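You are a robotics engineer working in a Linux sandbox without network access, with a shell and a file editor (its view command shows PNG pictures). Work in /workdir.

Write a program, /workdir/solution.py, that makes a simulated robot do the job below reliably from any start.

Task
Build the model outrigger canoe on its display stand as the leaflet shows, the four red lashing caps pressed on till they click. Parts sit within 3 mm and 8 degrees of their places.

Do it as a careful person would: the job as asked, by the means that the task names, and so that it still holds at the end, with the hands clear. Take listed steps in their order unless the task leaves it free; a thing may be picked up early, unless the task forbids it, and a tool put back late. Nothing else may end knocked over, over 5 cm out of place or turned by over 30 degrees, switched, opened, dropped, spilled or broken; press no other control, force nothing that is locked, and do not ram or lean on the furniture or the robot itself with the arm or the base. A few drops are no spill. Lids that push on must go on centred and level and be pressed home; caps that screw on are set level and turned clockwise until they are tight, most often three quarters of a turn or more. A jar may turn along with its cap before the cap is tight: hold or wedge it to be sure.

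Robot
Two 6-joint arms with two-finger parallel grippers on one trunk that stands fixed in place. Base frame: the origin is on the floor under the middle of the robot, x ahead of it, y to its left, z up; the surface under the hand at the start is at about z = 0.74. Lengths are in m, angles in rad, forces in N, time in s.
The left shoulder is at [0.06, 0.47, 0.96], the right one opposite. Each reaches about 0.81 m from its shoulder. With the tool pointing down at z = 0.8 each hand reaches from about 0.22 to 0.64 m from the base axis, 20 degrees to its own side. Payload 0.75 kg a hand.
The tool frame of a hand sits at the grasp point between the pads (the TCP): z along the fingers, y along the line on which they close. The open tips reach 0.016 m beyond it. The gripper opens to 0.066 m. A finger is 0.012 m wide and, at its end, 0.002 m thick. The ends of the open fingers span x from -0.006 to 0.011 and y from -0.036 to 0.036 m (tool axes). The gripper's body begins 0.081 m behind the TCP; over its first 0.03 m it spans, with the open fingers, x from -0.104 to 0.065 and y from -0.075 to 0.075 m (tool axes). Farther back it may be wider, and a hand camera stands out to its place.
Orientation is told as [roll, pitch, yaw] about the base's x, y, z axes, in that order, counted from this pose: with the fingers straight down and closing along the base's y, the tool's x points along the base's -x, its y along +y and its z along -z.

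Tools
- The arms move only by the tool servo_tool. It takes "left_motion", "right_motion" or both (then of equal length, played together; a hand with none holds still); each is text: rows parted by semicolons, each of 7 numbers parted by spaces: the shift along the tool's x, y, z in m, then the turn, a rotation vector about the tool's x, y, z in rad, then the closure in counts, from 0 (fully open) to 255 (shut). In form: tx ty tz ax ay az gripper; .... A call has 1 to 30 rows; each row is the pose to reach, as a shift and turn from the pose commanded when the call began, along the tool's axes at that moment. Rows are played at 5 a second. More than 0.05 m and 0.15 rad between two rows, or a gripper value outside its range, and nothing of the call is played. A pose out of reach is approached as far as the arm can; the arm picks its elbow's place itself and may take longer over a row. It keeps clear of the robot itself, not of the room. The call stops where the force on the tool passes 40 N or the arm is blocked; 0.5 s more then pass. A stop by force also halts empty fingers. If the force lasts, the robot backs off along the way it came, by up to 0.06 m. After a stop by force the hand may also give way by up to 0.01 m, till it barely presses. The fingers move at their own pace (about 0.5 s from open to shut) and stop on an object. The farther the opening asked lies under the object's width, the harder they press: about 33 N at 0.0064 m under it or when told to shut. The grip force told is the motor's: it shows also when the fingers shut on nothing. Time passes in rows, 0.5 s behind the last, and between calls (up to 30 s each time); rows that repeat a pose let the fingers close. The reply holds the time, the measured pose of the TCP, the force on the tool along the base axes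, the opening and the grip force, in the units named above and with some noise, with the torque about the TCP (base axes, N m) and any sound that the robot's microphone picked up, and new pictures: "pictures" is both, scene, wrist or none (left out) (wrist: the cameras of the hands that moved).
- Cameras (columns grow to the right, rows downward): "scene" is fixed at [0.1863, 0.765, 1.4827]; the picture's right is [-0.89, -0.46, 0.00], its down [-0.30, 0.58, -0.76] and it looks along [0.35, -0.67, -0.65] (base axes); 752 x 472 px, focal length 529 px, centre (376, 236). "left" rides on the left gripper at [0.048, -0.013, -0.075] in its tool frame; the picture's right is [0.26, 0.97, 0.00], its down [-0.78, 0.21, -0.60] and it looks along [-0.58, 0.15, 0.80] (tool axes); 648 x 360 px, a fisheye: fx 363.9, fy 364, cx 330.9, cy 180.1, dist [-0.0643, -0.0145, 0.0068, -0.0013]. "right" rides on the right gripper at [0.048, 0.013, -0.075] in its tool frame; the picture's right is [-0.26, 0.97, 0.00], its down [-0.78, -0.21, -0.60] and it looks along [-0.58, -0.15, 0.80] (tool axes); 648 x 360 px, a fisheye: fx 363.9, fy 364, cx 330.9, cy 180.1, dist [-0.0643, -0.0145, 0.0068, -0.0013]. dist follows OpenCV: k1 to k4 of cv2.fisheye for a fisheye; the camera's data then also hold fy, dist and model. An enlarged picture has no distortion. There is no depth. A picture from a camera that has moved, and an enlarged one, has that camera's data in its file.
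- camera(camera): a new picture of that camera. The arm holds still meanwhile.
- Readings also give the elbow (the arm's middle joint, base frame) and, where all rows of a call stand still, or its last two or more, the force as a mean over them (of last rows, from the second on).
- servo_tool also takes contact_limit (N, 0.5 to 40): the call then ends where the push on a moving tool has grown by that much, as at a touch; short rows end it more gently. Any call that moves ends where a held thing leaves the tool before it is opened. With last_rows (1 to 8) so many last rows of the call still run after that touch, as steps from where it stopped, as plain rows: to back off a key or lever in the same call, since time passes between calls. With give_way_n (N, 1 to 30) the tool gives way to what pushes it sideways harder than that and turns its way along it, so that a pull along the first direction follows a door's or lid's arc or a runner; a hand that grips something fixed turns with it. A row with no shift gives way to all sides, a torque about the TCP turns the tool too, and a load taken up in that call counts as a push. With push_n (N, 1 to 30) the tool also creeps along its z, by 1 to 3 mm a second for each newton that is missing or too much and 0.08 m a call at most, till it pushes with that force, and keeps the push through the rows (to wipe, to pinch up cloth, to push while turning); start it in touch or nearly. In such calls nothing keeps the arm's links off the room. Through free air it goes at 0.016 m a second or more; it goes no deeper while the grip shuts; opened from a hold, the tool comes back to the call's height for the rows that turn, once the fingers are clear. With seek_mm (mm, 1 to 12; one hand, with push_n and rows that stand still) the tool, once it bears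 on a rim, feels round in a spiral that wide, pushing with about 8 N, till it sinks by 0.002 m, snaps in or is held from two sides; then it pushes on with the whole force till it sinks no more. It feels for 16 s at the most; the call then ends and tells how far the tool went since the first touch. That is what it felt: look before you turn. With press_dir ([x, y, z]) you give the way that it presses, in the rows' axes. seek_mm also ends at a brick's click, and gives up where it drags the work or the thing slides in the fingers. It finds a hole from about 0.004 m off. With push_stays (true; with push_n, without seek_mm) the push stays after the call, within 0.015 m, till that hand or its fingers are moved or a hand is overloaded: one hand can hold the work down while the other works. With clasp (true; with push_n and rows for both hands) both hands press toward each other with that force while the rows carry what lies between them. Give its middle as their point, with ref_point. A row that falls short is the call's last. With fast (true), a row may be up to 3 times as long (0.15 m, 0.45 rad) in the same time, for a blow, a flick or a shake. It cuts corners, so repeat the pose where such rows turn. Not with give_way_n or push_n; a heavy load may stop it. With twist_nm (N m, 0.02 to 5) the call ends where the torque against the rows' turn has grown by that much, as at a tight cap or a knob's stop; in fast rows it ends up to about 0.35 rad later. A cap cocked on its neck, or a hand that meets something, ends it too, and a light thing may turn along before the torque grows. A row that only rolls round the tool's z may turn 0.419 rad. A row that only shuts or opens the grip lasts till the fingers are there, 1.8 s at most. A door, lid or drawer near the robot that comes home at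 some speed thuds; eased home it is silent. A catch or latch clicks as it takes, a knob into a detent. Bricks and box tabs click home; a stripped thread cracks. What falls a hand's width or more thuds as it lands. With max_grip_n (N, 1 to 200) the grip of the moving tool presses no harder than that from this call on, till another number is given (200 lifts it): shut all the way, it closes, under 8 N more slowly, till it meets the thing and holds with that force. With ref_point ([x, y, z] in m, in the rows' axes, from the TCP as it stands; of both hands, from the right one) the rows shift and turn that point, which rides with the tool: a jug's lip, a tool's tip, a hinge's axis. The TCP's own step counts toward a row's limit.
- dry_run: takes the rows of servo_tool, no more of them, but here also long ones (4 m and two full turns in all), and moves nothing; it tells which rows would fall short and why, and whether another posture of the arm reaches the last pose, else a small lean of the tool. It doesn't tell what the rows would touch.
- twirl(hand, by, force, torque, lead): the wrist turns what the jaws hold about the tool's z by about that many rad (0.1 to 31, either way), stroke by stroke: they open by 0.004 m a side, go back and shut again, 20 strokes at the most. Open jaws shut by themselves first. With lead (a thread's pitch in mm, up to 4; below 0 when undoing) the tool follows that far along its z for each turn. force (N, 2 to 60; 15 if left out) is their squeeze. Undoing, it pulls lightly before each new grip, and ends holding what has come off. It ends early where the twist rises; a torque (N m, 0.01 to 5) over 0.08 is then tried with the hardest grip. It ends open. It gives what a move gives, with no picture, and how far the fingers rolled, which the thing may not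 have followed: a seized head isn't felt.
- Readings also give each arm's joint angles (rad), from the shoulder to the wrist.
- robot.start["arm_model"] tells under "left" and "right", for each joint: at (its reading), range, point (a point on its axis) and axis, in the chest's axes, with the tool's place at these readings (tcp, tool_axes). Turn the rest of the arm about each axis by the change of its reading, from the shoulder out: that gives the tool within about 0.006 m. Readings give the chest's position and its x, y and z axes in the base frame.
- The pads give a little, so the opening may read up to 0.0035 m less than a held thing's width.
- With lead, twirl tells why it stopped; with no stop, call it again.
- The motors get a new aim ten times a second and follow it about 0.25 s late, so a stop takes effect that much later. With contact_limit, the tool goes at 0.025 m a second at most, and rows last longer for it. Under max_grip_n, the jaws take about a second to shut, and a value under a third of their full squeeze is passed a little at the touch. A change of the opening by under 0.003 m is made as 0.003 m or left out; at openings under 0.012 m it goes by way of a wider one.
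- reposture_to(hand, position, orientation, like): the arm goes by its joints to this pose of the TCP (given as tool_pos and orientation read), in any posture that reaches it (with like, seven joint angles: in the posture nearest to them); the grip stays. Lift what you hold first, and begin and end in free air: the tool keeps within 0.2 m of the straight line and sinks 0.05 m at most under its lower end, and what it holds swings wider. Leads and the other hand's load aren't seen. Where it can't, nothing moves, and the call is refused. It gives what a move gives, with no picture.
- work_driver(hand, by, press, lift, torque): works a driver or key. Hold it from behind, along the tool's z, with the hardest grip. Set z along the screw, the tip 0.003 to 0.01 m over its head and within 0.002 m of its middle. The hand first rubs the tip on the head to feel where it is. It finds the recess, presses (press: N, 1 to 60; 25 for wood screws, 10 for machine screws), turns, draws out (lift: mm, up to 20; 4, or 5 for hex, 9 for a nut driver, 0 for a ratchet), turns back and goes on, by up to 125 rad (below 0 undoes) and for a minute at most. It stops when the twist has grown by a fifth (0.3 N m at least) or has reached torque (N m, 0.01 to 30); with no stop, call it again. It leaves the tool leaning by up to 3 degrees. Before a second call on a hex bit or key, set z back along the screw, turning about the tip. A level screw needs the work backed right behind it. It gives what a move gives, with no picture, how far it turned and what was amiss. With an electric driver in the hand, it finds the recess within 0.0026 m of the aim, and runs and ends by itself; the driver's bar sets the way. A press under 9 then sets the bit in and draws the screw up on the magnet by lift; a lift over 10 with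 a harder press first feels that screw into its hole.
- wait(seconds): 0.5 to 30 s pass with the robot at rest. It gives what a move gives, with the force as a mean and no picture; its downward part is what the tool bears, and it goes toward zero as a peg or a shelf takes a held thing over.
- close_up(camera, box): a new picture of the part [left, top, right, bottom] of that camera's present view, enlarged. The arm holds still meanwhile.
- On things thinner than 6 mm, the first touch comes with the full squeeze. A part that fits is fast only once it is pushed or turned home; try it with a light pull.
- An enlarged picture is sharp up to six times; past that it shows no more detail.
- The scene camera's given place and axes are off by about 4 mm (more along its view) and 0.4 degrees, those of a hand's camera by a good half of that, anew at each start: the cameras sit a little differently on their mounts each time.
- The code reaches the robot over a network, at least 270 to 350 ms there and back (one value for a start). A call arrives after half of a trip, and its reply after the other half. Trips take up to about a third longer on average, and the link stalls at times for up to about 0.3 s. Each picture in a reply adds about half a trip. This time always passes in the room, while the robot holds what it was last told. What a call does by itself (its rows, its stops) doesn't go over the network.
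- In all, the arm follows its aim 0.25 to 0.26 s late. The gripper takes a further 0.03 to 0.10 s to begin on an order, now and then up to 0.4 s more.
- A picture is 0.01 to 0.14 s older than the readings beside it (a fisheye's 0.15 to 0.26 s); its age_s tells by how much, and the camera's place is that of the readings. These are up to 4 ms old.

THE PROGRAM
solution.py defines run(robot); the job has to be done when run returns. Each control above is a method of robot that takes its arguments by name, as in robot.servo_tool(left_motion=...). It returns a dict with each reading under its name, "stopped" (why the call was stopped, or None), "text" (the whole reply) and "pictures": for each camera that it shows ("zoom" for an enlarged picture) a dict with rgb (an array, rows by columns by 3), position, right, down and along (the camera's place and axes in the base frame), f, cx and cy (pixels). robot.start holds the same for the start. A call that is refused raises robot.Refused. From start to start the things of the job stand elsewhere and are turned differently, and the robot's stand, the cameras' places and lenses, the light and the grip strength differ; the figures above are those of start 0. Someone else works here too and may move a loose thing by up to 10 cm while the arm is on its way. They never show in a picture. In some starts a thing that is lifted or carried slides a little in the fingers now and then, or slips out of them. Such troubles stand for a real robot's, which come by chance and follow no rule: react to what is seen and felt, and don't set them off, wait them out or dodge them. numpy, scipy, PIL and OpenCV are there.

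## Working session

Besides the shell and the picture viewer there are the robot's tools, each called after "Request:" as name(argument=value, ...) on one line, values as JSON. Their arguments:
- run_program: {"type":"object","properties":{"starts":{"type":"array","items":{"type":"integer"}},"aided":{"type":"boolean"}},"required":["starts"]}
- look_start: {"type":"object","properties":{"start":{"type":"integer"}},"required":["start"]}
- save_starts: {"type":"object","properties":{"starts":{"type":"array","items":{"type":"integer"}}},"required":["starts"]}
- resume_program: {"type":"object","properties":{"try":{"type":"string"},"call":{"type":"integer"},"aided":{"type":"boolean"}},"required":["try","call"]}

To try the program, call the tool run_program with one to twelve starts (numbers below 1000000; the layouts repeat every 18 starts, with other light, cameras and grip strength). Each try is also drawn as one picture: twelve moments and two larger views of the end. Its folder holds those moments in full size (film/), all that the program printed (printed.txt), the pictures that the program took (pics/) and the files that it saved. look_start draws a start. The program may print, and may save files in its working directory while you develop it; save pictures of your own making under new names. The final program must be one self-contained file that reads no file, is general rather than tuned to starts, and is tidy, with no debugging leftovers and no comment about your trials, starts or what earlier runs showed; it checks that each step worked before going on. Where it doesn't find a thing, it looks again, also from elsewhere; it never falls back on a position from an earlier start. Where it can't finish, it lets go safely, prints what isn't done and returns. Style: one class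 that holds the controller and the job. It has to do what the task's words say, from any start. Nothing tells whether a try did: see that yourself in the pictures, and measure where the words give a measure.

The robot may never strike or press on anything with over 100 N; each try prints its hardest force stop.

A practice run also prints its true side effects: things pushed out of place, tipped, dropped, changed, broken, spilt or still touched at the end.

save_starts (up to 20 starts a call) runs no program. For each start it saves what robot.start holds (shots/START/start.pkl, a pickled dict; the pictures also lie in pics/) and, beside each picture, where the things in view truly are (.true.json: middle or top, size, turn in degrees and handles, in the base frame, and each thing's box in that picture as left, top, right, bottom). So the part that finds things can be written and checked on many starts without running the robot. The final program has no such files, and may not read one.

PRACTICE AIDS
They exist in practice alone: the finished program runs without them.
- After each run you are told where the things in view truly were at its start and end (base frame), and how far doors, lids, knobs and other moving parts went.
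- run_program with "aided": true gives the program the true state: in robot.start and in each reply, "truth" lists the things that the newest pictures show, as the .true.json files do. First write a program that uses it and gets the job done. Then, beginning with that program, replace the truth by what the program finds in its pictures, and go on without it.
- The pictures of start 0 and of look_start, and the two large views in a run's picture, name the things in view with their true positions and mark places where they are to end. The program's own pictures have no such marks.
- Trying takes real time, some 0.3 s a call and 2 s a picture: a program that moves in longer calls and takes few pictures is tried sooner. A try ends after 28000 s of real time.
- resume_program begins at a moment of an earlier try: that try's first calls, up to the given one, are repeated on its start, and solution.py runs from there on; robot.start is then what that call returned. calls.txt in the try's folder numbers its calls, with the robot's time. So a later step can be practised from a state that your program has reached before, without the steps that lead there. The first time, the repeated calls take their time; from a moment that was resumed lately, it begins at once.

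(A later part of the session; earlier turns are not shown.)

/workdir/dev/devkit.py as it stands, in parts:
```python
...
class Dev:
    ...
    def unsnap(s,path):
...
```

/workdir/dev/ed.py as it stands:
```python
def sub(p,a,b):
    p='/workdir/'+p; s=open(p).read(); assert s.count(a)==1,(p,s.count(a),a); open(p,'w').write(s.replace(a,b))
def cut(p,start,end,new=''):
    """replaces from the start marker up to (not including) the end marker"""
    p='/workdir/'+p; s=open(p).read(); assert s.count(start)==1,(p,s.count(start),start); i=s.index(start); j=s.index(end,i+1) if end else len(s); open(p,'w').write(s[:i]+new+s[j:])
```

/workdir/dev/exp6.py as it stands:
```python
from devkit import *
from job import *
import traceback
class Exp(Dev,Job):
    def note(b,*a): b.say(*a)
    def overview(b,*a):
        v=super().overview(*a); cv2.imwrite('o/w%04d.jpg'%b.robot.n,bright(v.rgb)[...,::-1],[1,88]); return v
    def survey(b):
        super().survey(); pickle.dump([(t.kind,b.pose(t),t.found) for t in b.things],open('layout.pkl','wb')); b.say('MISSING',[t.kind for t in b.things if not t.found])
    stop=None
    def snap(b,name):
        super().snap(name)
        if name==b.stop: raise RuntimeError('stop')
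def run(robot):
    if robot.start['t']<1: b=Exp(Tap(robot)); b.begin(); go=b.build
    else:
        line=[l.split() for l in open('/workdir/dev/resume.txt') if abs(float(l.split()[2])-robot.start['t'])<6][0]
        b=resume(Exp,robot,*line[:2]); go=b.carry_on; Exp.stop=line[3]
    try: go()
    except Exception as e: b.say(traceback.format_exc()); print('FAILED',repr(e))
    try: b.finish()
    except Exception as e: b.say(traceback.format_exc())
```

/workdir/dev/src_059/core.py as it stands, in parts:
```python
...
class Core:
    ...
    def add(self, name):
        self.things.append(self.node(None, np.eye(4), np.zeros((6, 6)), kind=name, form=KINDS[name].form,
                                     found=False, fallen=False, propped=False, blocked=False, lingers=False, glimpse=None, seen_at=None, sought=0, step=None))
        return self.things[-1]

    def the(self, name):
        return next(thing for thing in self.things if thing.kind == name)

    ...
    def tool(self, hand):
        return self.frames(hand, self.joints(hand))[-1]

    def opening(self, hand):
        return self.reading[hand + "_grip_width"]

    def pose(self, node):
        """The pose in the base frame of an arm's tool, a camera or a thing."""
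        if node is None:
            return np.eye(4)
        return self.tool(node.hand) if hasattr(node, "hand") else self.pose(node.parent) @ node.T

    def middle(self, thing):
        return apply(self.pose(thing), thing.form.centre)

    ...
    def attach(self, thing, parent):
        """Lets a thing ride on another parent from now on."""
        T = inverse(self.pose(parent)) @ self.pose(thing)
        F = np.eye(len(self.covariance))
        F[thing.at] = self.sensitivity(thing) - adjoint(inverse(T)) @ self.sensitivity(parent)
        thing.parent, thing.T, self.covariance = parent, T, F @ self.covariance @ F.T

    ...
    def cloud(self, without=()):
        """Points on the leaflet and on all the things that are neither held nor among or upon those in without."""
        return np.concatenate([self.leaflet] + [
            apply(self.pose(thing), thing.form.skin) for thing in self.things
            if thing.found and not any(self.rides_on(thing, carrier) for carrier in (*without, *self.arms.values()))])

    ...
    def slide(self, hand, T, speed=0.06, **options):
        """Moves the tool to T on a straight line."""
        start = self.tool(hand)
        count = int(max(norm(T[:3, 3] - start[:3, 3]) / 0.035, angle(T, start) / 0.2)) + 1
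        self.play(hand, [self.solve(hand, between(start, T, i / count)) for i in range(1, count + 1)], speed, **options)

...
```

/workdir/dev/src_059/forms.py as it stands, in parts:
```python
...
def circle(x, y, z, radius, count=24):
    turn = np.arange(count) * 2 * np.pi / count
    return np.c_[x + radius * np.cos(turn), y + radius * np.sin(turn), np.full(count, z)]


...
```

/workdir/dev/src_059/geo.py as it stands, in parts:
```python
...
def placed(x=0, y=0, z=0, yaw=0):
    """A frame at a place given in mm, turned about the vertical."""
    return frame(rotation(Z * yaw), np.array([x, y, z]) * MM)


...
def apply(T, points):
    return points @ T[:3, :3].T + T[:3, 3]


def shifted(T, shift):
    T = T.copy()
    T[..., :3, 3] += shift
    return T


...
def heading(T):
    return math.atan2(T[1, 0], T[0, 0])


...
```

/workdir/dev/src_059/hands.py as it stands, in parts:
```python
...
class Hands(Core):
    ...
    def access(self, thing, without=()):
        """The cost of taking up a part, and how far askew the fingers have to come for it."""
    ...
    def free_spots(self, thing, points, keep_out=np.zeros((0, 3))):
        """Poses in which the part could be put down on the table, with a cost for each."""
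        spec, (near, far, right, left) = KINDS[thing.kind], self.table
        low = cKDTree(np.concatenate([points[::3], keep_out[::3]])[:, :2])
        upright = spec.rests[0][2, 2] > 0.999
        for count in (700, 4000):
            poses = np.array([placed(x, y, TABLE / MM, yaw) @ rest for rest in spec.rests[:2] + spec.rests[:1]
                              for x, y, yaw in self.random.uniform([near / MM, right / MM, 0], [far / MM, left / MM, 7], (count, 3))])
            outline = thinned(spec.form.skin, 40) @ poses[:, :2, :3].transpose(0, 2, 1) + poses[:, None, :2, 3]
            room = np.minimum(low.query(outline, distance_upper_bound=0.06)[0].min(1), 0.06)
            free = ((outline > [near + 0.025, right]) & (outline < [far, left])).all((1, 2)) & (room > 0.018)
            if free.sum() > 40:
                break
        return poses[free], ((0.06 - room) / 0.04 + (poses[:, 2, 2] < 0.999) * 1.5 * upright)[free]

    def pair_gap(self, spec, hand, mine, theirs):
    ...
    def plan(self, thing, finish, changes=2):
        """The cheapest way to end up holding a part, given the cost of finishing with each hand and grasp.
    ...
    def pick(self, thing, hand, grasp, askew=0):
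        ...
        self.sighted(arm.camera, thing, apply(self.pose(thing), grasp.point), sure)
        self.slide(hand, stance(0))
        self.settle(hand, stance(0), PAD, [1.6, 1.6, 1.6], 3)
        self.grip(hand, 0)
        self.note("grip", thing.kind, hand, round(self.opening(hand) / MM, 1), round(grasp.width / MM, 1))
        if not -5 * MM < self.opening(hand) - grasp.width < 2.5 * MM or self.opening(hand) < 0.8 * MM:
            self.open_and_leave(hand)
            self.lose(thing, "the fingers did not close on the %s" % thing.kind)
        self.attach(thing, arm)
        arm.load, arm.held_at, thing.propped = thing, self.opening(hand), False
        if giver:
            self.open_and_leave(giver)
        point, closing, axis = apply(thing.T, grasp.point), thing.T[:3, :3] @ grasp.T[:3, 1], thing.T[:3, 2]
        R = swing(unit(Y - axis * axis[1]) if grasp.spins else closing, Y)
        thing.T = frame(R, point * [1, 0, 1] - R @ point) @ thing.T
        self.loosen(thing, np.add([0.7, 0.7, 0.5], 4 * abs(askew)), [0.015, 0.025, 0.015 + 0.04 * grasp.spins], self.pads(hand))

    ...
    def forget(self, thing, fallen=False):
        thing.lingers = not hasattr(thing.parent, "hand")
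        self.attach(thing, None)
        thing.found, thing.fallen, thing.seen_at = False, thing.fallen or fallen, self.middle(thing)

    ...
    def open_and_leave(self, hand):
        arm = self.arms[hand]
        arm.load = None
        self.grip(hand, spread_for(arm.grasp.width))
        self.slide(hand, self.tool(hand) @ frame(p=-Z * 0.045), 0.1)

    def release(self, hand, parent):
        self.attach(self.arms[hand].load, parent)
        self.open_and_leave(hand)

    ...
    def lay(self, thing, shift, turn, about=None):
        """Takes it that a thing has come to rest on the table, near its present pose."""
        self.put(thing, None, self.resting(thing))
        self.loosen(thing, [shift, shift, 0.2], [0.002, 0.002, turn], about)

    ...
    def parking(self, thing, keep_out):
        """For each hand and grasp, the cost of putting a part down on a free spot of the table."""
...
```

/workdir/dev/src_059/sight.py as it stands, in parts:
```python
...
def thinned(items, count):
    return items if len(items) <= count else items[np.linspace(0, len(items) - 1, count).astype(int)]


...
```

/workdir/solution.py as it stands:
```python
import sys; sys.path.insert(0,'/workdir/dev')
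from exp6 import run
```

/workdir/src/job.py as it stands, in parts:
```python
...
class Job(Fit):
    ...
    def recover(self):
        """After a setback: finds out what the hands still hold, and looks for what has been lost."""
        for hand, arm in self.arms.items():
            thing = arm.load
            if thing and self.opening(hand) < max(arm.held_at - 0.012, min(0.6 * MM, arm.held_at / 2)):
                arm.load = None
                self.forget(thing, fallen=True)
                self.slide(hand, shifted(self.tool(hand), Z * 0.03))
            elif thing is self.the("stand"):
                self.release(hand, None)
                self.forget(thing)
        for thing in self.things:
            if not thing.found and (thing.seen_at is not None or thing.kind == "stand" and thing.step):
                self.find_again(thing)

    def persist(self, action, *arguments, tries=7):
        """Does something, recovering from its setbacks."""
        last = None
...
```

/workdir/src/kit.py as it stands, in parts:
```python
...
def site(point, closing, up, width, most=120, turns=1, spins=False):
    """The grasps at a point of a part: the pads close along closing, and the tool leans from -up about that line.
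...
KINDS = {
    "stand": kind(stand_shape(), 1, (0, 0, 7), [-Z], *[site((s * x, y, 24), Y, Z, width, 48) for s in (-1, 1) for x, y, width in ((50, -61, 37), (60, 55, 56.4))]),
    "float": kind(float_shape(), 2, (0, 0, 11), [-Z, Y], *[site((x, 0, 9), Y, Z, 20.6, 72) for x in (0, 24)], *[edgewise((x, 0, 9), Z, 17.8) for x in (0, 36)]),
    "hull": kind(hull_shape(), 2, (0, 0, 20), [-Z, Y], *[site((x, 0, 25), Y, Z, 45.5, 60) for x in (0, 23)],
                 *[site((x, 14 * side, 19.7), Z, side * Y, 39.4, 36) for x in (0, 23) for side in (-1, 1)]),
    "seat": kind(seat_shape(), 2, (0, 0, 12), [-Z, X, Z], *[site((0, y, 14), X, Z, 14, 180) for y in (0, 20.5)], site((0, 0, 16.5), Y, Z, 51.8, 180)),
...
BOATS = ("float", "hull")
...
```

Request:
resume_program(try="059_start113", call=133)

```text
start 113: the program ran to its end; ended at 504 s after 123 calls; force stops 0; side effects: none; picture: runs/060_start113/film.png
truly, at the start (base frame, m): canoe display stand middle [0.665, 0.178, 0.758], turned -5.0 degrees; canoe hull middle [0.369, 0.139, 0.769], turned -93.0 degrees; outrigger float middle [0.446, 0.17, 0.769], turned -92.0 degrees; outrigger boom middle [0.66, -0.055, 0.749], turned 72.0 degrees; outrigger boom middle [0.606, -0.234, 0.749], turned -99.0 degrees; canoe seat middle [0.558, -0.147, 0.751], turned 113.0 degrees; canoe seat middle [0.401, -0.169, 0.751], turned 63.0 degrees; canoe seat middle [0.517, -0.368, 0.751], turned -121.0 degrees; bamboo platform middle [0.598, -0.302, 0.756], turned 1.0 degrees; tiki figure middle [0.479, 0.386, 0.764], turned -34.0 degrees; little drum middle [0.346, 0.466, 0.755], turned 163.0 degrees; carved prow middle [0.671, 0.48, 0.746], turned -141.0 degrees; tall stern post middle [0.51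, 0.512, 0.791], turned -90.0 degrees; paddle middle [0.435, 0.5, 0.799], turned -90.0 degrees; paddle middle [0.435, 0.42, 0.799], turned -90.0 degrees; large beige sail middle [0.61, 0.493, 0.873], turned -90.0 degrees
truly, at the end (base frame, m): canoe display stand middle [0.396, 0.009, 0.758], turned 90.0 degrees; canoe hull middle [0.341, 0.009, 0.791], turned -90.0 degrees; outrigger float middle [0.457, 0.008, 0.791], turned 90.0 degrees; outrigger boom middle [0.66, -0.055, 0.749], turned 72.0 degrees; outrigger boom middle [0.606, -0.234, 0.749], turned -99.0 degrees; canoe seat middle [0.558, -0.147, 0.751], turned 113.0 degrees; canoe seat middle [0.468, -0.462, 0.751], turned -22.0 degrees; canoe seat middle [0.517, -0.368, 0.751], turned -121.0 degrees; bamboo platform middle [0.598, -0.302, 0.756], turned 1.0 degrees; tiki figure middle [0.479, 0.386, 0.764], turned -34.0 degrees; little drum middle [0.346, 0.466, 0.755], turned 163.0 degrees; carved prow middle [0.671, 0.48, 0.746], turned -141.0 degrees; tall stern post middle [0.51, 0.512, 0.791], turned -90.0 degrees; paddle middle [0.435, 0.5, 0.799], turned -90.0 degrees; paddle middle [0.435, 0.42, 0.799], turned -90.0 degrees; large beige sail middle [0.61, 0.493, 0.873], turned -90.0 degrees
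At 402 s: the left hand was stopped: stopped in row 23 (left hand): the held thing left the tool; the commanded pose is now the measured one
FAILED RuntimeError('stop')
Not done: seat, seat, seat, boom, boom, cap, cap, cap, cap, platform, tiki, drum, prow, stern, paddle, paddle, large_sail, small_sail, click of a cap, click of a cap, click of a cap, click of a cap
not done [3, 4, 5, 6, 7, 8, 9, 10, 11, 12, 13, 14, 15, 16, 17, 18, 19, 20] cpu 29 real 300 ['280100']
```

```bash
cd /workdir; grep -n "SETBACK\|drag\|grip \|-----\|confirm" runs/060_start113/log.txt | cut -c1-170
```

```text
1:[133 240s] ----- 2 hull
6:[143 271s] grip cap left 13.8 15.6
12:[160 308s] grip cap right 14.0 15.6
19:[174 333s] grip seat right 13.0 14.0
25:[190 366s] grip hull right 46.0 45.5
26:[192 374s] drag 12.01 -> 0.19 at 0.94 0.2965204343235879 -0.060083942189486456 1.5707963267948966
29:[201 390s] grip stand left 56.8 56.4
31:[203 402s] SETBACK Setback('the left hand was stopped: stopped in row 23 (left hand): the held thing left the tool; the commanded pose is now the measured one')
34:[207 405s] confirm scene stand [np.float64(0.74), np.float64(0.7)] [429.  83. 758.]
38:[212 414s] drag 2.50 -> 0.00 at 0.94 0.0020629084757236176 1.1049875149579085 1.5707963267948963
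41:[218 426s] grip stand left 56.8 56.4
44:[226 442s] drag -0.40 -> 0.01 at 0.94 0.018375809828463034 1.5620737745895494 1.5707963267948966
45:[226 442s] drag -0.40 -> 0.01 at 0.89 0.018375809828463034 1.5620737745895494 1.5707963267948966
46:[226 442s] drag -0.40 -> 0.01 at 0.00 0.018375809828463034 1.5620737745895494 1.5707963267948966
```

Request:
resume_program(try="059_start111", call=91)

```text
start 111: the program ran to its end; ended at 206 s after 15 calls; force stops 0; side effects: none; picture: runs/061_start111/film.png
truly, at the start (base frame, m): canoe display stand middle [0.577, 0.109, 0.758], turned -98.0 degrees; canoe hull middle [0.368, 0.1, 0.769], turned -90.0 degrees; outrigger float middle [0.432, 0.1, 0.769], turned -86.0 degrees; outrigger boom middle [0.534, -0.158, 0.749], turned -98.0 degrees; outrigger boom middle [0.657, -0.235, 0.749], turned -84.0 degrees; canoe seat middle [0.38, -0.253, 0.751], turned -76.0 degrees; canoe seat middle [0.395, -0.439, 0.751], turned 6.0 degrees; canoe seat middle [0.682, -0.152, 0.751], turned 67.0 degrees; bamboo platform middle [0.614, -0.37, 0.753], turned 33.0 degrees; tiki figure middle [0.38, 0.562, 0.764], turned -90.0 degrees; little drum middle [0.305, 0.268, 0.755], turned 92.0 degrees; carved prow middle [0.551, 0.402, 0.746], turned -114.0 degrees; tall stern post middle [0.51, 0.512, 0.791], turned -90.0 degrees; paddle middle [0.435, 0.5, 0.799], turned -90.0 degrees; paddle middle [0.435, 0.42, 0.799], turned -90.0 degrees; large beige sail middle [0.61, 0.493, 0.873], turned -90.0 degrees
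truly, at the end (base frame, m): canoe display stand middle [0.577, 0.109, 0.758], turned -98.0 degrees; canoe hull middle [0.368, 0.1, 0.769], turned -90.0 degrees; outrigger float middle [0.409, 0.1, 0.769], turned -86.0 degrees; outrigger boom middle [0.534, -0.158, 0.749], turned -98.0 degrees; outrigger boom middle [0.657, -0.235, 0.749], turned -84.0 degrees; canoe seat middle [0.38, -0.253, 0.751], turned -76.0 degrees; canoe seat middle [0.395, -0.439, 0.751], turned 6.0 degrees; canoe seat middle [0.682, -0.152, 0.751], turned 67.0 degrees; bamboo platform middle [0.614, -0.37, 0.753], turned 33.0 degrees; tiki figure middle [0.38, 0.562, 0.764], turned -90.0 degrees; little drum middle [0.305, 0.268, 0.755], turned 92.0 degrees; carved prow middle [0.551, 0.402, 0.746], turned -114.0 degrees; tall stern post middle [0.51, 0.512, 0.791], turned -90.0 degrees; paddle middle [0.435, 0.5, 0.799], turned -90.0 degrees; paddle middle [0.435, 0.42, 0.799], turned -90.0 degrees; large beige sail middle [0.61, 0.493, 0.873], turned -90.0 degrees
At 163 s: the left hand was stopped: stopped in row 4 (left hand): the held thing left the tool; the commanded pose is now the measured one
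At 171 s: no place to put the hull down
At 171 s: no place to put the hull down
At 171 s: no place to put the hull down
Not done: float, hull, seat, seat, seat, boom, boom, cap, cap, cap, cap, platform, tiki, drum, prow, stern, paddle, paddle, large_sail, small_sail, click of a cap, click of a cap, click of a cap, click of a cap
not done [1, 2, 3, 4, 5, 6, 7, 8, 9, 10, 11, 12, 13, 14, 15, 16, 17, 18, 19, 20] cpu 46 real 83 ['226332']
```

```bash
cd /workdir; cat runs/061_start111/log.txt | cut -c1-220; cat runs/061_start111/calls.txt | tail -20; grep -n "def find_again" -B1 -A45 src/seek.py
```

```text
[91 148s] ----- 1 float
[91 148s] plan 1.03 left [0. 0. 9.] [-0.208  0.    -0.978] None
[93 153s]   sighted float [0.715]
[95 156s]   sighted float [0.791 0.841 0.784]
[97 160s] grip float left 19.4 20.6
   !! 99 servo_tool {'stopped in row 4 (left hand)': 'the held thing left the tool; the commanded pose is now the measured one', 'stopped': 'stopped in row 4 (left hand): the held thing left the tool; the commanded pose 
[99 163s] SETBACK Setback('the left hand was stopped: stopped in row 4 (left hand): the held thing left the tool; the commanded pose is now the measured one')
[101 166s] examine [448. 103. 748.] ['float']
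[102 166s]   try float [0.856 0.67  0.938]
[103 166s] confirm scene float [np.float64(0.78), np.float64(0.74)] [413.  99. 769.]
[105 171s] recheck float True True
[105 171s] park hull
[105 171s] SETBACK Setback('no place to put the hull down')
[105 171s] park hull
[105 171s] SETBACK Setback('no place to put the hull down')
[105 171s] park hull
[105 171s] SETBACK Setback('no place to put the hull down')
[105 171s] park hull
[105 171s] SETBACK Setback('no place to put the hull down')
[105 171s] park hull
[105 171s] SETBACK Setback('no place to put the hull down')
[105 171s] park hull
[105 171s] SETBACK Setback('no place to put the hull down')
[105 171s] park hull
[105 171s] SETBACK Setback('no place to put the hull down')
[105 171s] park hull
[105 171s] SETBACK Setback('no place to put the hull down')
[105 171s] park hull
[105 171s] SETBACK Setback('no place to put the hull down')
[105 171s] park hull
[105 171s] SETBACK Setback('no place to put the hull down')
[105 171s] park hull
[105 171s] SETBACK Setback('no place to put the hull down')
[105 171s] ----- 1 float
[105 171s] park hull
[105 171s] SETBACK Setback('no place to put the hull down')
[105 171s] park hull
[105 171s] SETBACK Setback('no place to put the hull down')
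[105 171s] park hull
[105 171s] SETBACK Setback('no place to put the hull down')
[105 171s] park hull
[105 171s] SETBACK Setback('no place to put the hull down')
[105 171s] park hull
[105 171s] SETBACK Setback('no place to put the hull down')
[105 171s] park hull
[105 171s] SETBACK Setback('no place to put the hull down')
[105 171s] park hull
[105 171s] SETBACK Setback('no place to put the hull down')
[105 171s] park hull
[105 171s] SETBACK Setback('no place to put the hull down')
[105 171s] park hull
[105 171s] SETBACK Setback('no place to put the hull down')
[105 171s] park hull
[105 171s] SETBACK Setback('no place to put the hull down')
[105 171s] park hull
[105 171s] SETBACK Setback('no place to put the hull down')
[105 171s] park hull
[105 171s] SETBACK Setback('no place to put the hull down')
[105 171s] ----- 1 float
[105 171s] park hull
[105 171s] SETBACK Setback('no place to put the hull down')
[105 171s] park hull
[105 171s] SETBACK Setback('no place to put the hull down')
[105 171s] park hull
[105 171s] SETBACK Setback('no place to put the hull down')
[105 171s] park hull
[105 171s] SETBACK Setback('no place to put the hull down')
[105 171s] park hull
[105 171s] SETBACK Setback('no place to put the hull down')
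[105 171s] park hull
[105 171s] SETBACK Setback('no place to put the hull down')
[105 171s] park hull
[105 171s] SETBACK Setback('no place to put the hull down')
[105 171s] park hull
[105 171s] SETBACK Setback('no place to put the hull down')
[105 171s] park hull
[105 171s] SETBACK Setback('no place to put the hull down')
[105 171s] park hull
[105 171s] SETBACK Setback('no place to put the hull down')
[105 171s] park hull
[105 171s] SETBACK Setback('no place to put the hull down')
[105 171s] park hull
[105 171s] SETBACK Setback('no place to put the hull down')
87 140.7 s servo_tool
88 141.1 s close_up
89 141.9 s close_up
90 147.5 s servo_tool
91 147.9 s close_up
92 153.2 s servo_tool
93 153.6 s close_up
94 155.7 s servo_tool
95 156.1 s close_up
96 158.0 s servo_tool
97 159.5 s servo_tool
98 161.4 s servo_tool
99 163.2 s servo_tool
100 164.3 s reposture_to
101 166.0 s servo_tool
102 166.3 s close_up
103 167.9 s close_up
104 170.6 s servo_tool
105 171.0 s close_up
106 205.8 s servo_tool
194-
195:    def find_again(self, thing):
196-        """Looks for a thing that has been moved or has fallen, first around the place where it last was."""
197-        if thing.sought > 2:
198-            raise Setback("the %s is gone" % thing.kind)
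199-        self.searched[:] = 0
200-        self.search([thing], thing.seen_at, 4 if thing.fallen else 7)
201-        if not self.all_found([thing]):
202-            thing.fallen, thing.propped, self.searched[:] = True, thing.kind != "stand", 0
203-            self.search([thing], thing.seen_at)
204-        if not self.all_found([thing]):
205-            thing.seen_at, thing.sought = None, thing.sought + 1
206-            raise Setback("found no %s" % thing.kind)
207-
208-    def calibrate(self):
209-        """Learns the errors of each arm from views of the large parts and of its fingers."""
210-        large = [thing for thing in self.things[:3] if thing.found]
211-        if not large:
212-            raise Setback("found no stand")
213-        points = np.array([self.middle(thing) + Z * 0.03 for thing in large])
214-        for hand, arm in self.arms.items():
215-            ray = 0 * X
216-            for opening in (WIDEST, 0.03, 0.01):
217-                if self.peer(hand, points, (0.24, 0.33), across=[ray], opening=opening):
218-                    ray, fingers = unit(points.mean(0) - self.pose(arm.camera)[:3, 3]), self.fingers(arm)
219-                    self.look(arm.camera, large)
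220-                    self.look(arm.camera, fingers, [apply(self.pose(finger), PAD) for finger in fingers], 0.02)
221-            self.retire(hand)
222-
223-    def survey(self):
224-        for hand in HANDS:
225-            self.slide(hand, frame(DOWN, [*self.tool(hand)[:2, 3], 1.08]), 0.15)
226-        for hand in HANDS:
227-            self.retire(hand)
228-        self.find_edge()
229-        for hand in HANDS:
230-            for x, y, yaw in LOOKOUTS:
231-                self.travel(hand, frame(rotation(Z * yaw * SIDE[hand]) @ DOWN, [x, y * SIDE[hand], 1.07]))
232-                self.scan(self.overview(self.arms[hand].camera))
233-            self.retire(hand)
234-        self.search(self.things[:LARGE], views=10)
235-        self.calibrate()
236-        wanted = [thing for thing in self.things if thing.kind != "rail"]
237-        self.search(wanted, views=8)
238-        for rack in {rack for rack, *_ in SLOTS.values()} - {SLOTS[thing.kind][0] for thing in self.things if thing.found and thing.kind in SLOTS}:
239-            self.forget(self.the(rack))
240-        self.search(wanted, views=8)
```

View /workdir/runs/061_start111/film.png

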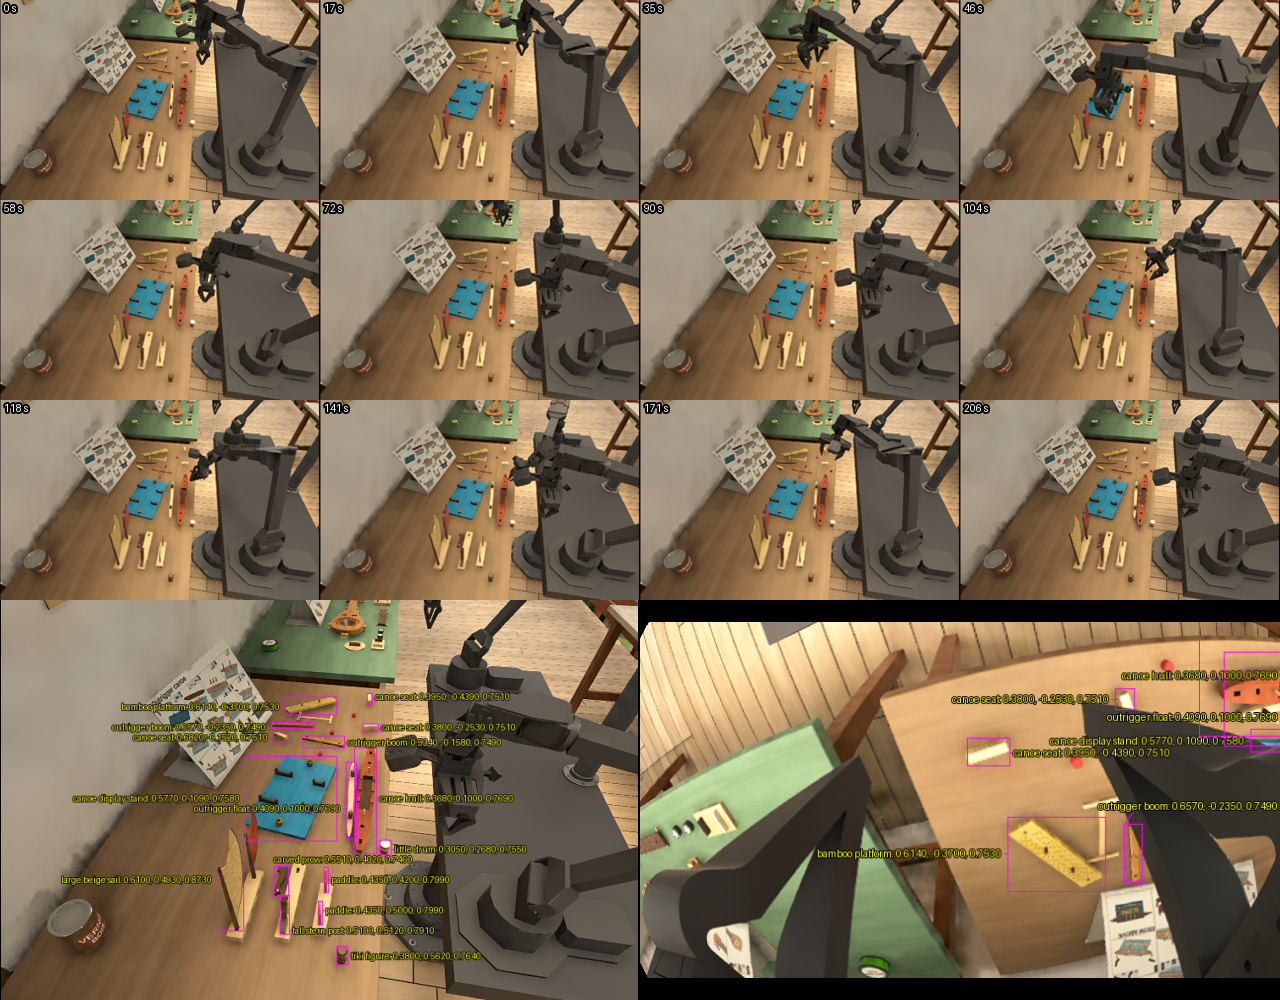

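```bash
cd /workdir; export OMP_NUM_THREADS=1 OPENBLAS_NUM_THREADS=1 PYTHONPATH=$PYTHONPATH:/workdir/dev:/workdir/src; grep -n "BOATS =" src/*.py; grep -n "def spread_for" -A3 src/*.py; grep -n "def placed" -A4 src/*.py; grep -n "self.table\b" src/*.py | cut -c1-200; grep -n "def put\b\|def put(" -A10 src/core.py;  grep -n "def attach" -A14 src/core.py; python - <<'E'
from ed import *
sub('src/hands.py','''        """Poses in which the part could be put down on the table, with a cost for each."""
        spec, (near, far, right, left) = KINDS[thing.kind], self.table
        low = cKDTree(np.concatenate([points[::3], keep_out[::3]])[:, :2])
        upright = spec.rests[0][2, 2] > 0.999
        for count in (700, 4000):
            poses = np.array([placed(x, y, TABLE / MM, yaw) @ rest for rest in spec.rests[:2] + spec.rests[:1]
                              for x, y, yaw in self.random.uniform([near / MM, right / MM, 0], [far / MM, left / MM, 7], (count, 3))])
            outline = thinned(spec.form.skin, 40) @ poses[:, :2, :3].transpose(0, 2, 1) + poses[:, None, :2, 3]
            room = np.minimum(low.query(outline, distance_upper_bound=0.06)[0].min(1), 0.06)
            free = ((outline > [near + 0.025, right]) & (outline < [far, left])).all((1, 2)) & (room > 0.018)
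            if free.sum() > 40:
                break
        return poses[free], ((0.06 - room) / 0.04 + (poses[:, 2, 2] < 0.999) * 1.5 * upright)[free]
''','''        """Poses in which the part could be put down on the table, with a cost for each; a boat may also be squeezed in near where it lay."""
        def rooms(poses, others, count, rim):
            outline = thinned(spec.form.skin, count) @ poses[:, :2, :3].transpose(0, 2, 1) + poses[:, None, :2, 3]
            inside = ((outline > [near + rim, right]) & (outline < [far, left])).all((1, 2))
            return np.minimum(cKDTree(others[::3, :2]).query(outline, distance_upper_bound=0.06)[0].min(1), 0.06) * inside

        spec, (near, far, right, left) = KINDS[thing.kind], self.table
        for count in (700, 4000):
            poses = np.array([placed(x, y, TABLE / MM, yaw) @ rest for rest in spec.rests[:2] + spec.rests[:1]
                              for x, y, yaw in self.random.uniform([near / MM, right / MM, 0], [far / MM, left / MM, 7], (count, 3))])
            room = rooms(poses, np.concatenate([points, keep_out]), 40, 0.025)
            if (room > 0.018).sum() > 40:
                break
        costs = np.where(room > 0.018, (0.06 - room) / 0.04 + (poses[:, 2, 2] < 0.999) * 1.5 * (spec.rests[0][2, 2] > 0.999), np.inf)
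        if thing.kind in BOATS and (room > 0.018).sum() <= 40:
            W = self.pose(thing) if thing.parent is None else thing.taken_from
            beside = np.array([placed(x, y, TABLE / MM, yaw) @ spec.rests[0] for x, y, yaw in self.random.normal([*W[:2, 3] / MM, heading(W)], [30, 45, 0.06], (2500, 3))])
            room = rooms(beside, points, 150, 0.003)
            poses, costs = np.concatenate([poses, beside]), np.r_[costs, np.where(room > 0.007, 1.5 + np.maximum(0, 0.035 - room) / 0.008, np.inf)]
        return poses[np.isfinite(costs)], costs[np.isfinite(costs)]
''')
sub('src/hands.py','''        self.attach(thing, arm)
        arm.load, arm.held_at, thing.propped = thing, self.opening(hand), False
''','''        if thing.parent is None:
            thing.taken_from = self.pose(thing)
        self.attach(thing, arm)
        arm.load, arm.held_at, thing.propped = thing, self.opening(hand), False
''')
sub('src/core.py','''glimpse=None, seen_at=None, sought=0, step=None))''','''glimpse=None, seen_at=None, sought=0,
                                     taken_from=None, step=None))''')
E
cat > dev/t22.py <<'E'
from exp6 import *
import glob,sys
np.set_printoptions(precision=3,suppress=True,linewidth=200)
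class R:
    n=0
    start={}
def load(run,name):
    b=Exp.__new__(Exp); b.robot=R(); b.unsnap(glob.glob('/workdir/runs/%s*/snap_%s*.pkl'%(run,name))[-1]); b.say=lambda *a: print(*a); return b
b=load('059_start111','step0_91'); f=b.the('float'); h=b.the('hull'); print(b.table)
for x in (0.413,0.407):
    f.T[0,3]=x; print('access',b.access(f),b.access(h))
    t=time.time(); ko=b.middle(f)+circle(0,0,0,70)*MM
    sp,c=b.free_spots(h,b.cloud([h]),ko); i=np.argsort(c)[:3]; print(len(c),c[i],sp[i,:2,3],time.time()-t)
    print(b.plan(h,b.parking(h,ko))[0]); T=h.T; h.T=sp[i[0]]; print('after',b.access(f)); h.T=T
E
cd dev; python t22.py
```

```text
src/kit.py:84:BOATS = ("float", "hull")
src/body.py:60:def spread_for(width):
src/body.py-61-    """The opening with which the fingers go around something of this width."""
src/body.py-62-    return np.minimum(WIDEST, width + 13 * MM)
src/body.py-63-
src/geo.py:41:def placed(x=0, y=0, z=0, yaw=0):
src/geo.py-42-    """A frame at a place given in mm, turned about the vertical."""
src/geo.py-43-    return frame(rotation(Z * yaw), np.array([x, y, z]) * MM)
src/geo.py-44-
src/geo.py-45-
src/hands.py:164:        spec, (near, far, right, left) = KINDS[thing.kind], self.table
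src/seek.py:245:        self.table = spots[:, 0].min(), 0.68, spots[:, 1].min(initial=-0.5), spots[:, 1].max(initial=0.5)
src/seek.py:246:        self.front = max(self.table[0] + 0.06, 0.385)
136:    def put(self, thing, parent, T):
137-        """Sets a thing's pose on its parent, forgetting what was known of it."""
138-        thing.parent, thing.T, thing.found = parent, T, True
139-        self.covariance[thing.at] = self.covariance[:, thing.at] = 0
140-
141-    def attach(self, thing, parent):
142-        """Lets a thing ride on another parent from now on."""
143-        T = inverse(self.pose(parent)) @ self.pose(thing)
144-        F = np.eye(len(self.covariance))
145-        F[thing.at] = self.sensitivity(thing) - adjoint(inverse(T)) @ self.sensitivity(parent)
146-        thing.parent, thing.T, self.covariance = parent, T, F @ self.covariance @ F.T
141:    def attach(self, thing, parent):
142-        """Lets a thing ride on another parent from now on."""
143-        T = inverse(self.pose(parent)) @ self.pose(thing)
144-        F = np.eye(len(self.covariance))
145-        F[thing.at] = self.sensitivity(thing) - adjoint(inverse(T)) @ self.sensitivity(parent)
146-        thing.parent, thing.T, self.covariance = parent, T, F @ self.covariance @ F.T
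147-
148-    def assume(self, thing, W, shift, turn, host=None, about=None):
149-        """Takes it that a thing is at W, within these mm and rad along the base axes, or the axes of the frame about."""
150-        T, about = self.pose(thing), frame(p=self.middle(thing)) if about is None else about
151-        back = inverse(about)
152-        J = adjoint(back @ T) @ self.sensitivity(thing) - adjoint(back @ self.pose(host)) @ self.sensitivity(host)
153-        miss, K = untwist(back @ W @ inverse(T) @ about), self.covariance @ J.T
154-        weights = np.linalg.inv(J @ K + spread(shift, turn))
155-        self.nudge(K @ weights @ miss)
(np.float64(0.29598026473177197), 0.68, np.float64(-0.5), np.float64(0.5717758641829356))
access (inf, 0) (np.float64(0.5292057242198172), 0)
689 [0.991 2.66  2.689] [[ 0.427 -0.192]
 [ 0.343  0.054]
 [ 0.35   0.049]] 0.7508370876312256
0.5493722341284666
after (np.float64(1.779851359585336e-06), 0)
access (inf, 0) (inf, 0)
516 [0.962 2.934 3.   ] [[0.4   0.363]
 [0.347 0.045]
 [0.355 0.026]] 0.7330365180969238
inf
after (np.float64(1.779851359585336e-06), 0)
```

```bash
cd /workdir; export OMP_NUM_THREADS=1 OPENBLAS_NUM_THREADS=1 PYTHONPATH=$PYTHONPATH:/workdir/dev:/workdir/src; grep -n "^TIP\|^PAD\|PAD,\? *=\|TIP,\? *=" src/*.py | cut -c1-200; grep -n "def thinned" -A4 src/*.py;  python - <<'E'
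from ed import *
sub('src/kit.py','''*[site((x, 0, 25), Y, Z, 45.5, 60) for x in (0, 23)],
''','''*[site((x, 0, 25), Y, Z, 45.5, 60) for x in (0, 23)], site((0, 0, 31), Y, Z, 46, 36),
''')
sub('dev/t22.py','for x in (0.413,0.407):','for x in (0.413,0.407,0.404):')
sub('dev/t22.py','''    print(b.plan(h''','''    print([(round(heading(sp[k]),2),cKDTree(b.cloud([h])[:,:2]).query(apply(sp[k],h.form.skin)[:,:2])[0].min().round(4)) for k in i])
    print(b.plan(h''')
E
cd dev; python t22.py
```

```text
src/body.py:6:PAD = np.array([3.5, 0, 11]) * MM
src/body.py:7:TIP = PAD + Z * 0.005
src/sight.py:59:def thinned(items, count):
src/sight.py-60-    return items if len(items) <= count else items[np.linspace(0, len(items) - 1, count).astype(int)]
src/sight.py-61-
src/sight.py-62-
src/sight.py-63-def outline(view, form, T, covers=(), count=300):
(np.float64(0.29598026473177197), 0.68, np.float64(-0.5), np.float64(0.5717758641829356))
access (inf, 0) (np.float64(3.486681604659203e-06), 0)
689 [0.991 2.66  2.689] [[ 0.427 -0.192]
 [ 0.343  0.054]
 [ 0.35   0.049]] 0.7228569984436035
[(1.98, np.float64(0.0074)), (1.52, np.float64(0.0252)), (1.56, np.float64(0.0234))]
3.486681604659203e-06
after (np.float64(1.779851359585336e-06), 0)
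access (inf, 0) (np.float64(3.486681604659203e-06), 0)
516 [0.962 2.934 3.   ] [[0.4   0.363]
 [0.347 0.045]
 [0.355 0.026]] 0.7314362525939941
[(1.9, np.float64(0.0105)), (1.57, np.float64(0.0187)), (1.66, np.float64(0.0224))]
3.486681604659203e-06
after (np.float64(1.779851359585336e-06), 0)
access (inf, 0) (np.float64(3.486681604659203e-06), 0)
398 [2.99  3.072 3.213] [[0.337 0.049]
 [0.349 0.025]
 [0.355 0.013]] 0.7369124889373779
[(1.51, np.float64(0.0221)), (1.69, np.float64(0.022)), (1.7, np.float64(0.0201))]
3.486681604659203e-06
after (np.float64(1.779851359585336e-06), 0)
```

```bash
cd /workdir; export PYTHONPATH=$PYTHONPATH:/workdir/dev; python - <<'E'
from ed import *
sub('src/hands.py','''        def rooms(poses, others, count, rim):
            outline = thinned(spec.form.skin, count) @''','''        def rooms(poses, others, rim):
            outline = thinned(spec.form.skin, 120 if thing.kind in BOATS else 40) @''')
sub('src/hands.py','''keep_out]), 40, 0.025)''','''keep_out]), 0.025)''')
sub('src/hands.py','''rooms(beside, points, 150, 0.003)''','''rooms(beside, points, 0.003)''')
E
printf "059_start113 step1_133 240 step2\n059_start111 step0_91 148 step2\n" > dev/resume.txt
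```

```text
(no output)
```

Request:
resume_program(try="059_start111", call=91)

```text
start 111: the program ran to its end; ended at 371 s after 114 calls; force stops 0; side effects: none; picture: runs/062_start111/film.png
truly, at the start (base frame, m): canoe display stand middle [0.577, 0.109, 0.758], turned -98.0 degrees; canoe hull middle [0.368, 0.1, 0.769], turned -90.0 degrees; outrigger float middle [0.432, 0.1, 0.769], turned -86.0 degrees; outrigger boom middle [0.534, -0.158, 0.749], turned -98.0 degrees; outrigger boom middle [0.657, -0.235, 0.749], turned -84.0 degrees; canoe seat middle [0.38, -0.253, 0.751], turned -76.0 degrees; canoe seat middle [0.395, -0.439, 0.751], turned 6.0 degrees; canoe seat middle [0.682, -0.152, 0.751], turned 67.0 degrees; bamboo platform middle [0.614, -0.37, 0.753], turned 33.0 degrees; tiki figure middle [0.38, 0.562, 0.764], turned -90.0 degrees; little drum middle [0.305, 0.268, 0.755], turned 92.0 degrees; carved prow middle [0.551, 0.402, 0.746], turned -114.0 degrees; tall stern post middle [0.51, 0.512, 0.791], turned -90.0 degrees; paddle middle [0.435, 0.5, 0.799], turned -90.0 degrees; paddle middle [0.435, 0.42, 0.799], turned -90.0 degrees; large beige sail middle [0.61, 0.493, 0.873], turned -90.0 degrees
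truly, at the end (base frame, m): canoe display stand middle [0.385, 0.038, 0.758], turned -88.0 degrees; canoe hull middle [0.44, 0.04, 0.791], turned -88.0 degrees; outrigger float middle [0.323, 0.036, 0.792], turned -88.0 degrees; outrigger boom middle [0.441, -0.405, 0.749], turned -142.0 degrees; outrigger boom middle [0.657, -0.235, 0.749], turned -84.0 degrees; canoe seat middle [0.38, -0.253, 0.751], turned -76.0 degrees; canoe seat middle [0.395, -0.439, 0.751], turned 6.0 degrees; canoe seat middle [0.682, -0.152, 0.751], turned 67.0 degrees; bamboo platform middle [0.614, -0.37, 0.753], turned 33.0 degrees; tiki figure middle [0.38, 0.562, 0.764], turned -90.0 degrees; little drum middle [0.305, 0.268, 0.755], turned 92.0 degrees; carved prow middle [0.551, 0.402, 0.746], turned -114.0 degrees; tall stern post middle [0.51, 0.512, 0.791], turned -90.0 degrees; paddle middle [0.435, 0.5, 0.799], turned -90.0 degrees; paddle middle [0.435, 0.42, 0.799], turned -90.0 degrees; large beige sail middle [0.61, 0.493, 0.873], turned -90.0 degrees
FAILED RuntimeError('stop')
Not done: seat, seat, seat, boom, boom, cap, cap, cap, cap, platform, tiki, drum, prow, stern, paddle, paddle, large_sail, small_sail, click of a cap, click of a cap, click of a cap, click of a cap
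not done [3, 4, 5, 6, 7, 8, 9, 10, 11, 12, 13, 14, 15, 16, 17, 18, 19, 20] cpu 24 real 247 ['290032']
```

```bash
cd /workdir; grep -n "SETBACK\|drag\|grip \|-----\|confirm\|park\|plan\|Trace" runs/062_start111/log.txt | cut -c1-170 | head -60
```

```text
1:[91 148s] ----- 1 float
2:[91 148s] plan 1.03 left [0. 0. 9.] [-0.208  0.    -0.978] None
5:[97 159s] grip float left 19.4 20.6
15:[121 191s] ----- 2 hull
16:[121 191s] park cap
17:[121 191s] plan 0.20 right [0.  0.  9.5] [-0.407  0.    -0.914] None
20:[127 204s] grip cap right 13.9 15.6
23:[135 222s] park boom
24:[135 222s] plan 0.00 right [ 0. 52.  6.] [ 0.  0. -1.] None
27:[141 234s] grip boom right 13.9 14.2
30:[149 248s] plan 1.09 right [ 0.  0. 25.] [ 0.588  0.    -0.809] None
33:[159 271s] grip hull right 46.5 45.5
34:[161 280s] drag 4.78 -> 0.10 at 0.94 0.09819278107291064 -1.7120974542898757 -1.5707963267948963
37:[167 288s] grip stand left 37.2 37.0
40:[177 315s] drag -0.09 -> 0.03 at 0.94 0.030196777389390833 -1.5345043876030577 -1.5707963267948966
41:[177 315s] drag -0.09 -> 0.03 at 0.89 0.030196777389390833 -1.5345043876030577 -1.5707963267948966
42:[177 315s] drag -0.09 -> 0.03 at 0.00 0.030196777389390833 -1.5345043876030577 -1.5707963267948966
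43:[177 315s] plan 0.66 right [ 0.  0. 25.] [ 0.588  0.    -0.809] None
53:[203 361s] Traceback (most recent call last):
```

```bash
cd /workdir; export OMP_NUM_THREADS=1 OPENBLAS_NUM_THREADS=1; python dev/build.py && cp solution.py dev/solution_063.py && python -c "
import solution; print('ok')"; wc -l solution.py; grep -n "note(\|snap(\|pickle\|open(" solution.py | head; grep -n "def bring_stand" -A22 solution.py; python -m pyflakes solution.py 2>/dev/null | head
```

```text
dups set() lines 3134 longest 182
ok
3134 solution.py
2912:    def bring_stand(self, good_enough=lambda: False):
2913-        """Drags the stand toward the robot, as far as there is room or till it is good enough; each further drag has to promise more."""
2914-        def attempt():
2915-            self.recheck()
2916-            if not good_enough():
2917-                worth = self.work_cost(self.pose(stand)[None], self.cloud([stand]))[0] - 0.45 - 0.25 * max(0, self.drags - 4)
2918-                for elbow in (STRETCHED + 0.02, STRETCHED - 0.03, 0):
2919-                    best = self.best_drag(self.free_hands(), elbow=elbow)
2920-                    if best.cost < worth:
2921-                        self.drag(best.path, best.hand, best.grasp)
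2922-                        return True
2923-            return False
2924-
2925-        stand = self.the("stand")
2926-        for _ in range(5):
2927-            if not self.persist(attempt, tries=3):
2928-                return
2929-
2930-    def hold_up(self, step):
2931-        """Takes the float or the hull out of the stand's way, with the hand that is not needed for dragging."""
2932-        stand, thing, finish = self.the("stand"), step.thing, {}
2933-        for hand in HANDS:
2934-            best = self.best_drag([OTHER[hand]], [thing])
```

```bash
cd /workdir; export OMP_NUM_THREADS=1 OPENBLAS_NUM_THREADS=1 PYTHONPATH=$PYTHONPATH:/workdir/dev; python - <<'E'
from ed import *
sub('src/job.py','''            if thing and self.opening(hand) < max(arm.held_at - 0.012, min(0.6 * MM, arm.held_at / 2)):
                arm.load = None
                self.forget(thing, fallen=True)
                self.slide(hand, shifted(self.tool(hand), Z * 0.03))
            elif thing is self.the("stand"):
                self.release(hand, None)
                self.forget(thing)
''','''            if thing is self.the("stand"):
                self.attach(thing, None)
                self.forget(thing)
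                self.open_and_leave(hand)
            elif thing and self.opening(hand) < max(arm.held_at - 0.012, min(0.6 * MM, arm.held_at / 2)):
                arm.load = None
                self.forget(thing, fallen=True)
                self.slide(hand, shifted(self.tool(hand), Z * 0.03))
''')
E
grep -n "def search" -A32 src/seek.py | cut -c1-200; grep -n "fallen" src/seek.py src/core.py src/sight.py | cut -c1-220; python dev/build.py && cp solution.py dev/solution_063.py && python -c "
import solution; print('ok')"
```

```text
179:    def search(self, wanted, near=None, views=20):
180-        """Looks till the wanted things are found: in their racks, near a point, and where it has looked least."""
181-        for thing in wanted:
182-            if thing.kind in SLOTS and not self.all_found([thing]) and self.slots(thing.kind):
183-                points = np.concatenate([apply(W, thinned(thing.form.skin, 8)) for W in self.slots(thing.kind)])
184-                self.examine(points, [thing], [0.6 * Z, 0.7 * self.pose(self.the(SLOTS[thing.kind][0]))[:3, 0]])
185-        interest = 0.03 + (0 if near is None else np.exp(-0.5 * (norm((CELLS - near)[:, :2], axis=1) / 0.08) ** 2))
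186-        interest, around = interest * (CELLS[:, 0] > self.area[0, 0] + 0.02), norm(CELLS[:, None] - CELLS, axis=2) < 0.07
187-        for i in range(views):
188-            if self.all_found(wanted):
189-                return
190-            weights = interest * 0.1**self.searched * np.clip(cKDTree(self.cloud()[:, :2]).query(CELLS[:, :2])[0] / 0.02, 0.3, 1)
191-            patch = np.nonzero(around[np.argmax(around @ weights)])[0]
192-            self.searched[patch] += 0.4
193-            self.examine(CELLS[patch[np.argsort(-weights[patch])[:8]]], wanted, [0.6 * rotation(Z * i) @ X, 0.6 * (Z if i % 2 else rotation(Z * i) @ Y)])
194-
195-    def find_again(self, thing):
196-        """Looks for a thing that has been moved or has fallen, first around the place where it last was."""
197-        if thing.sought > 2:
198-            raise Setback("the %s is gone" % thing.kind)
199-        self.searched[:] = 0
200-        self.search([thing], thing.seen_at, 4 if thing.fallen else 7)
201-        if not self.all_found([thing]):
202-            thing.fallen, thing.propped, self.searched[:] = True, thing.kind != "stand", 0
203-            self.search([thing], thing.seen_at)
204-        if not self.all_found([thing]):
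205-            thing.seen_at, thing.sought = None, thing.sought + 1
206-            raise Setback("found no %s" % thing.kind)
207-
208-    def calibrate(self):
209-        """Learns the errors of each arm from views of the large parts and of its fingers."""
210-        large = [thing for thing in self.things[:3] if thing.found]
211-        if not large:
src/seek.py:90:        for settled in (True, False)[:1 + (thing.fallen or thing.kind in ("platform", "prow"))]:
src/seek.py:133:            fallen = any(thing.fallen for thing in missing)
src/seek.py:135:            if fallen or name == "prow" or name not in SLOTS:
src/seek.py:136:                self.expose(view, [thing for thing in self.things if thing.kind in TOPS and (fallen or name in ("prow", "platform"))])
src/seek.py:137:                options += [(T, like, False) for T, like in self.on_table(view, name, spec.rests if fallen or name == "prow" else spec.rests[:1])]
src/seek.py:196:        """Looks for a thing that has been moved or has fallen, first around the place where it last was."""
src/seek.py:200:        self.search([thing], thing.seen_at, 4 if thing.fallen else 7)
src/seek.py:202:            thing.fallen, thing.propped, self.searched[:] = True, thing.kind != "stand", 0
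src/core.py:66:                                     found=False, fallen=False, propped=False, blocked=False, lingers=False, glimpse=None, seen_at=None, sought=0,
src/core.py:338:            if not thing.found and not thing.fallen and not thing.step and thing.kind in SLOTS:
dups set() lines 3135 longest 182
ok
```

```bash
cd /workdir; cmp solution.py dev/solution_063.py && echo same; wc -l solution.py; ls runs | tail -4
```

```text
same
3135 solution.py
059_start115
060_start113
061_start111
062_start111
```

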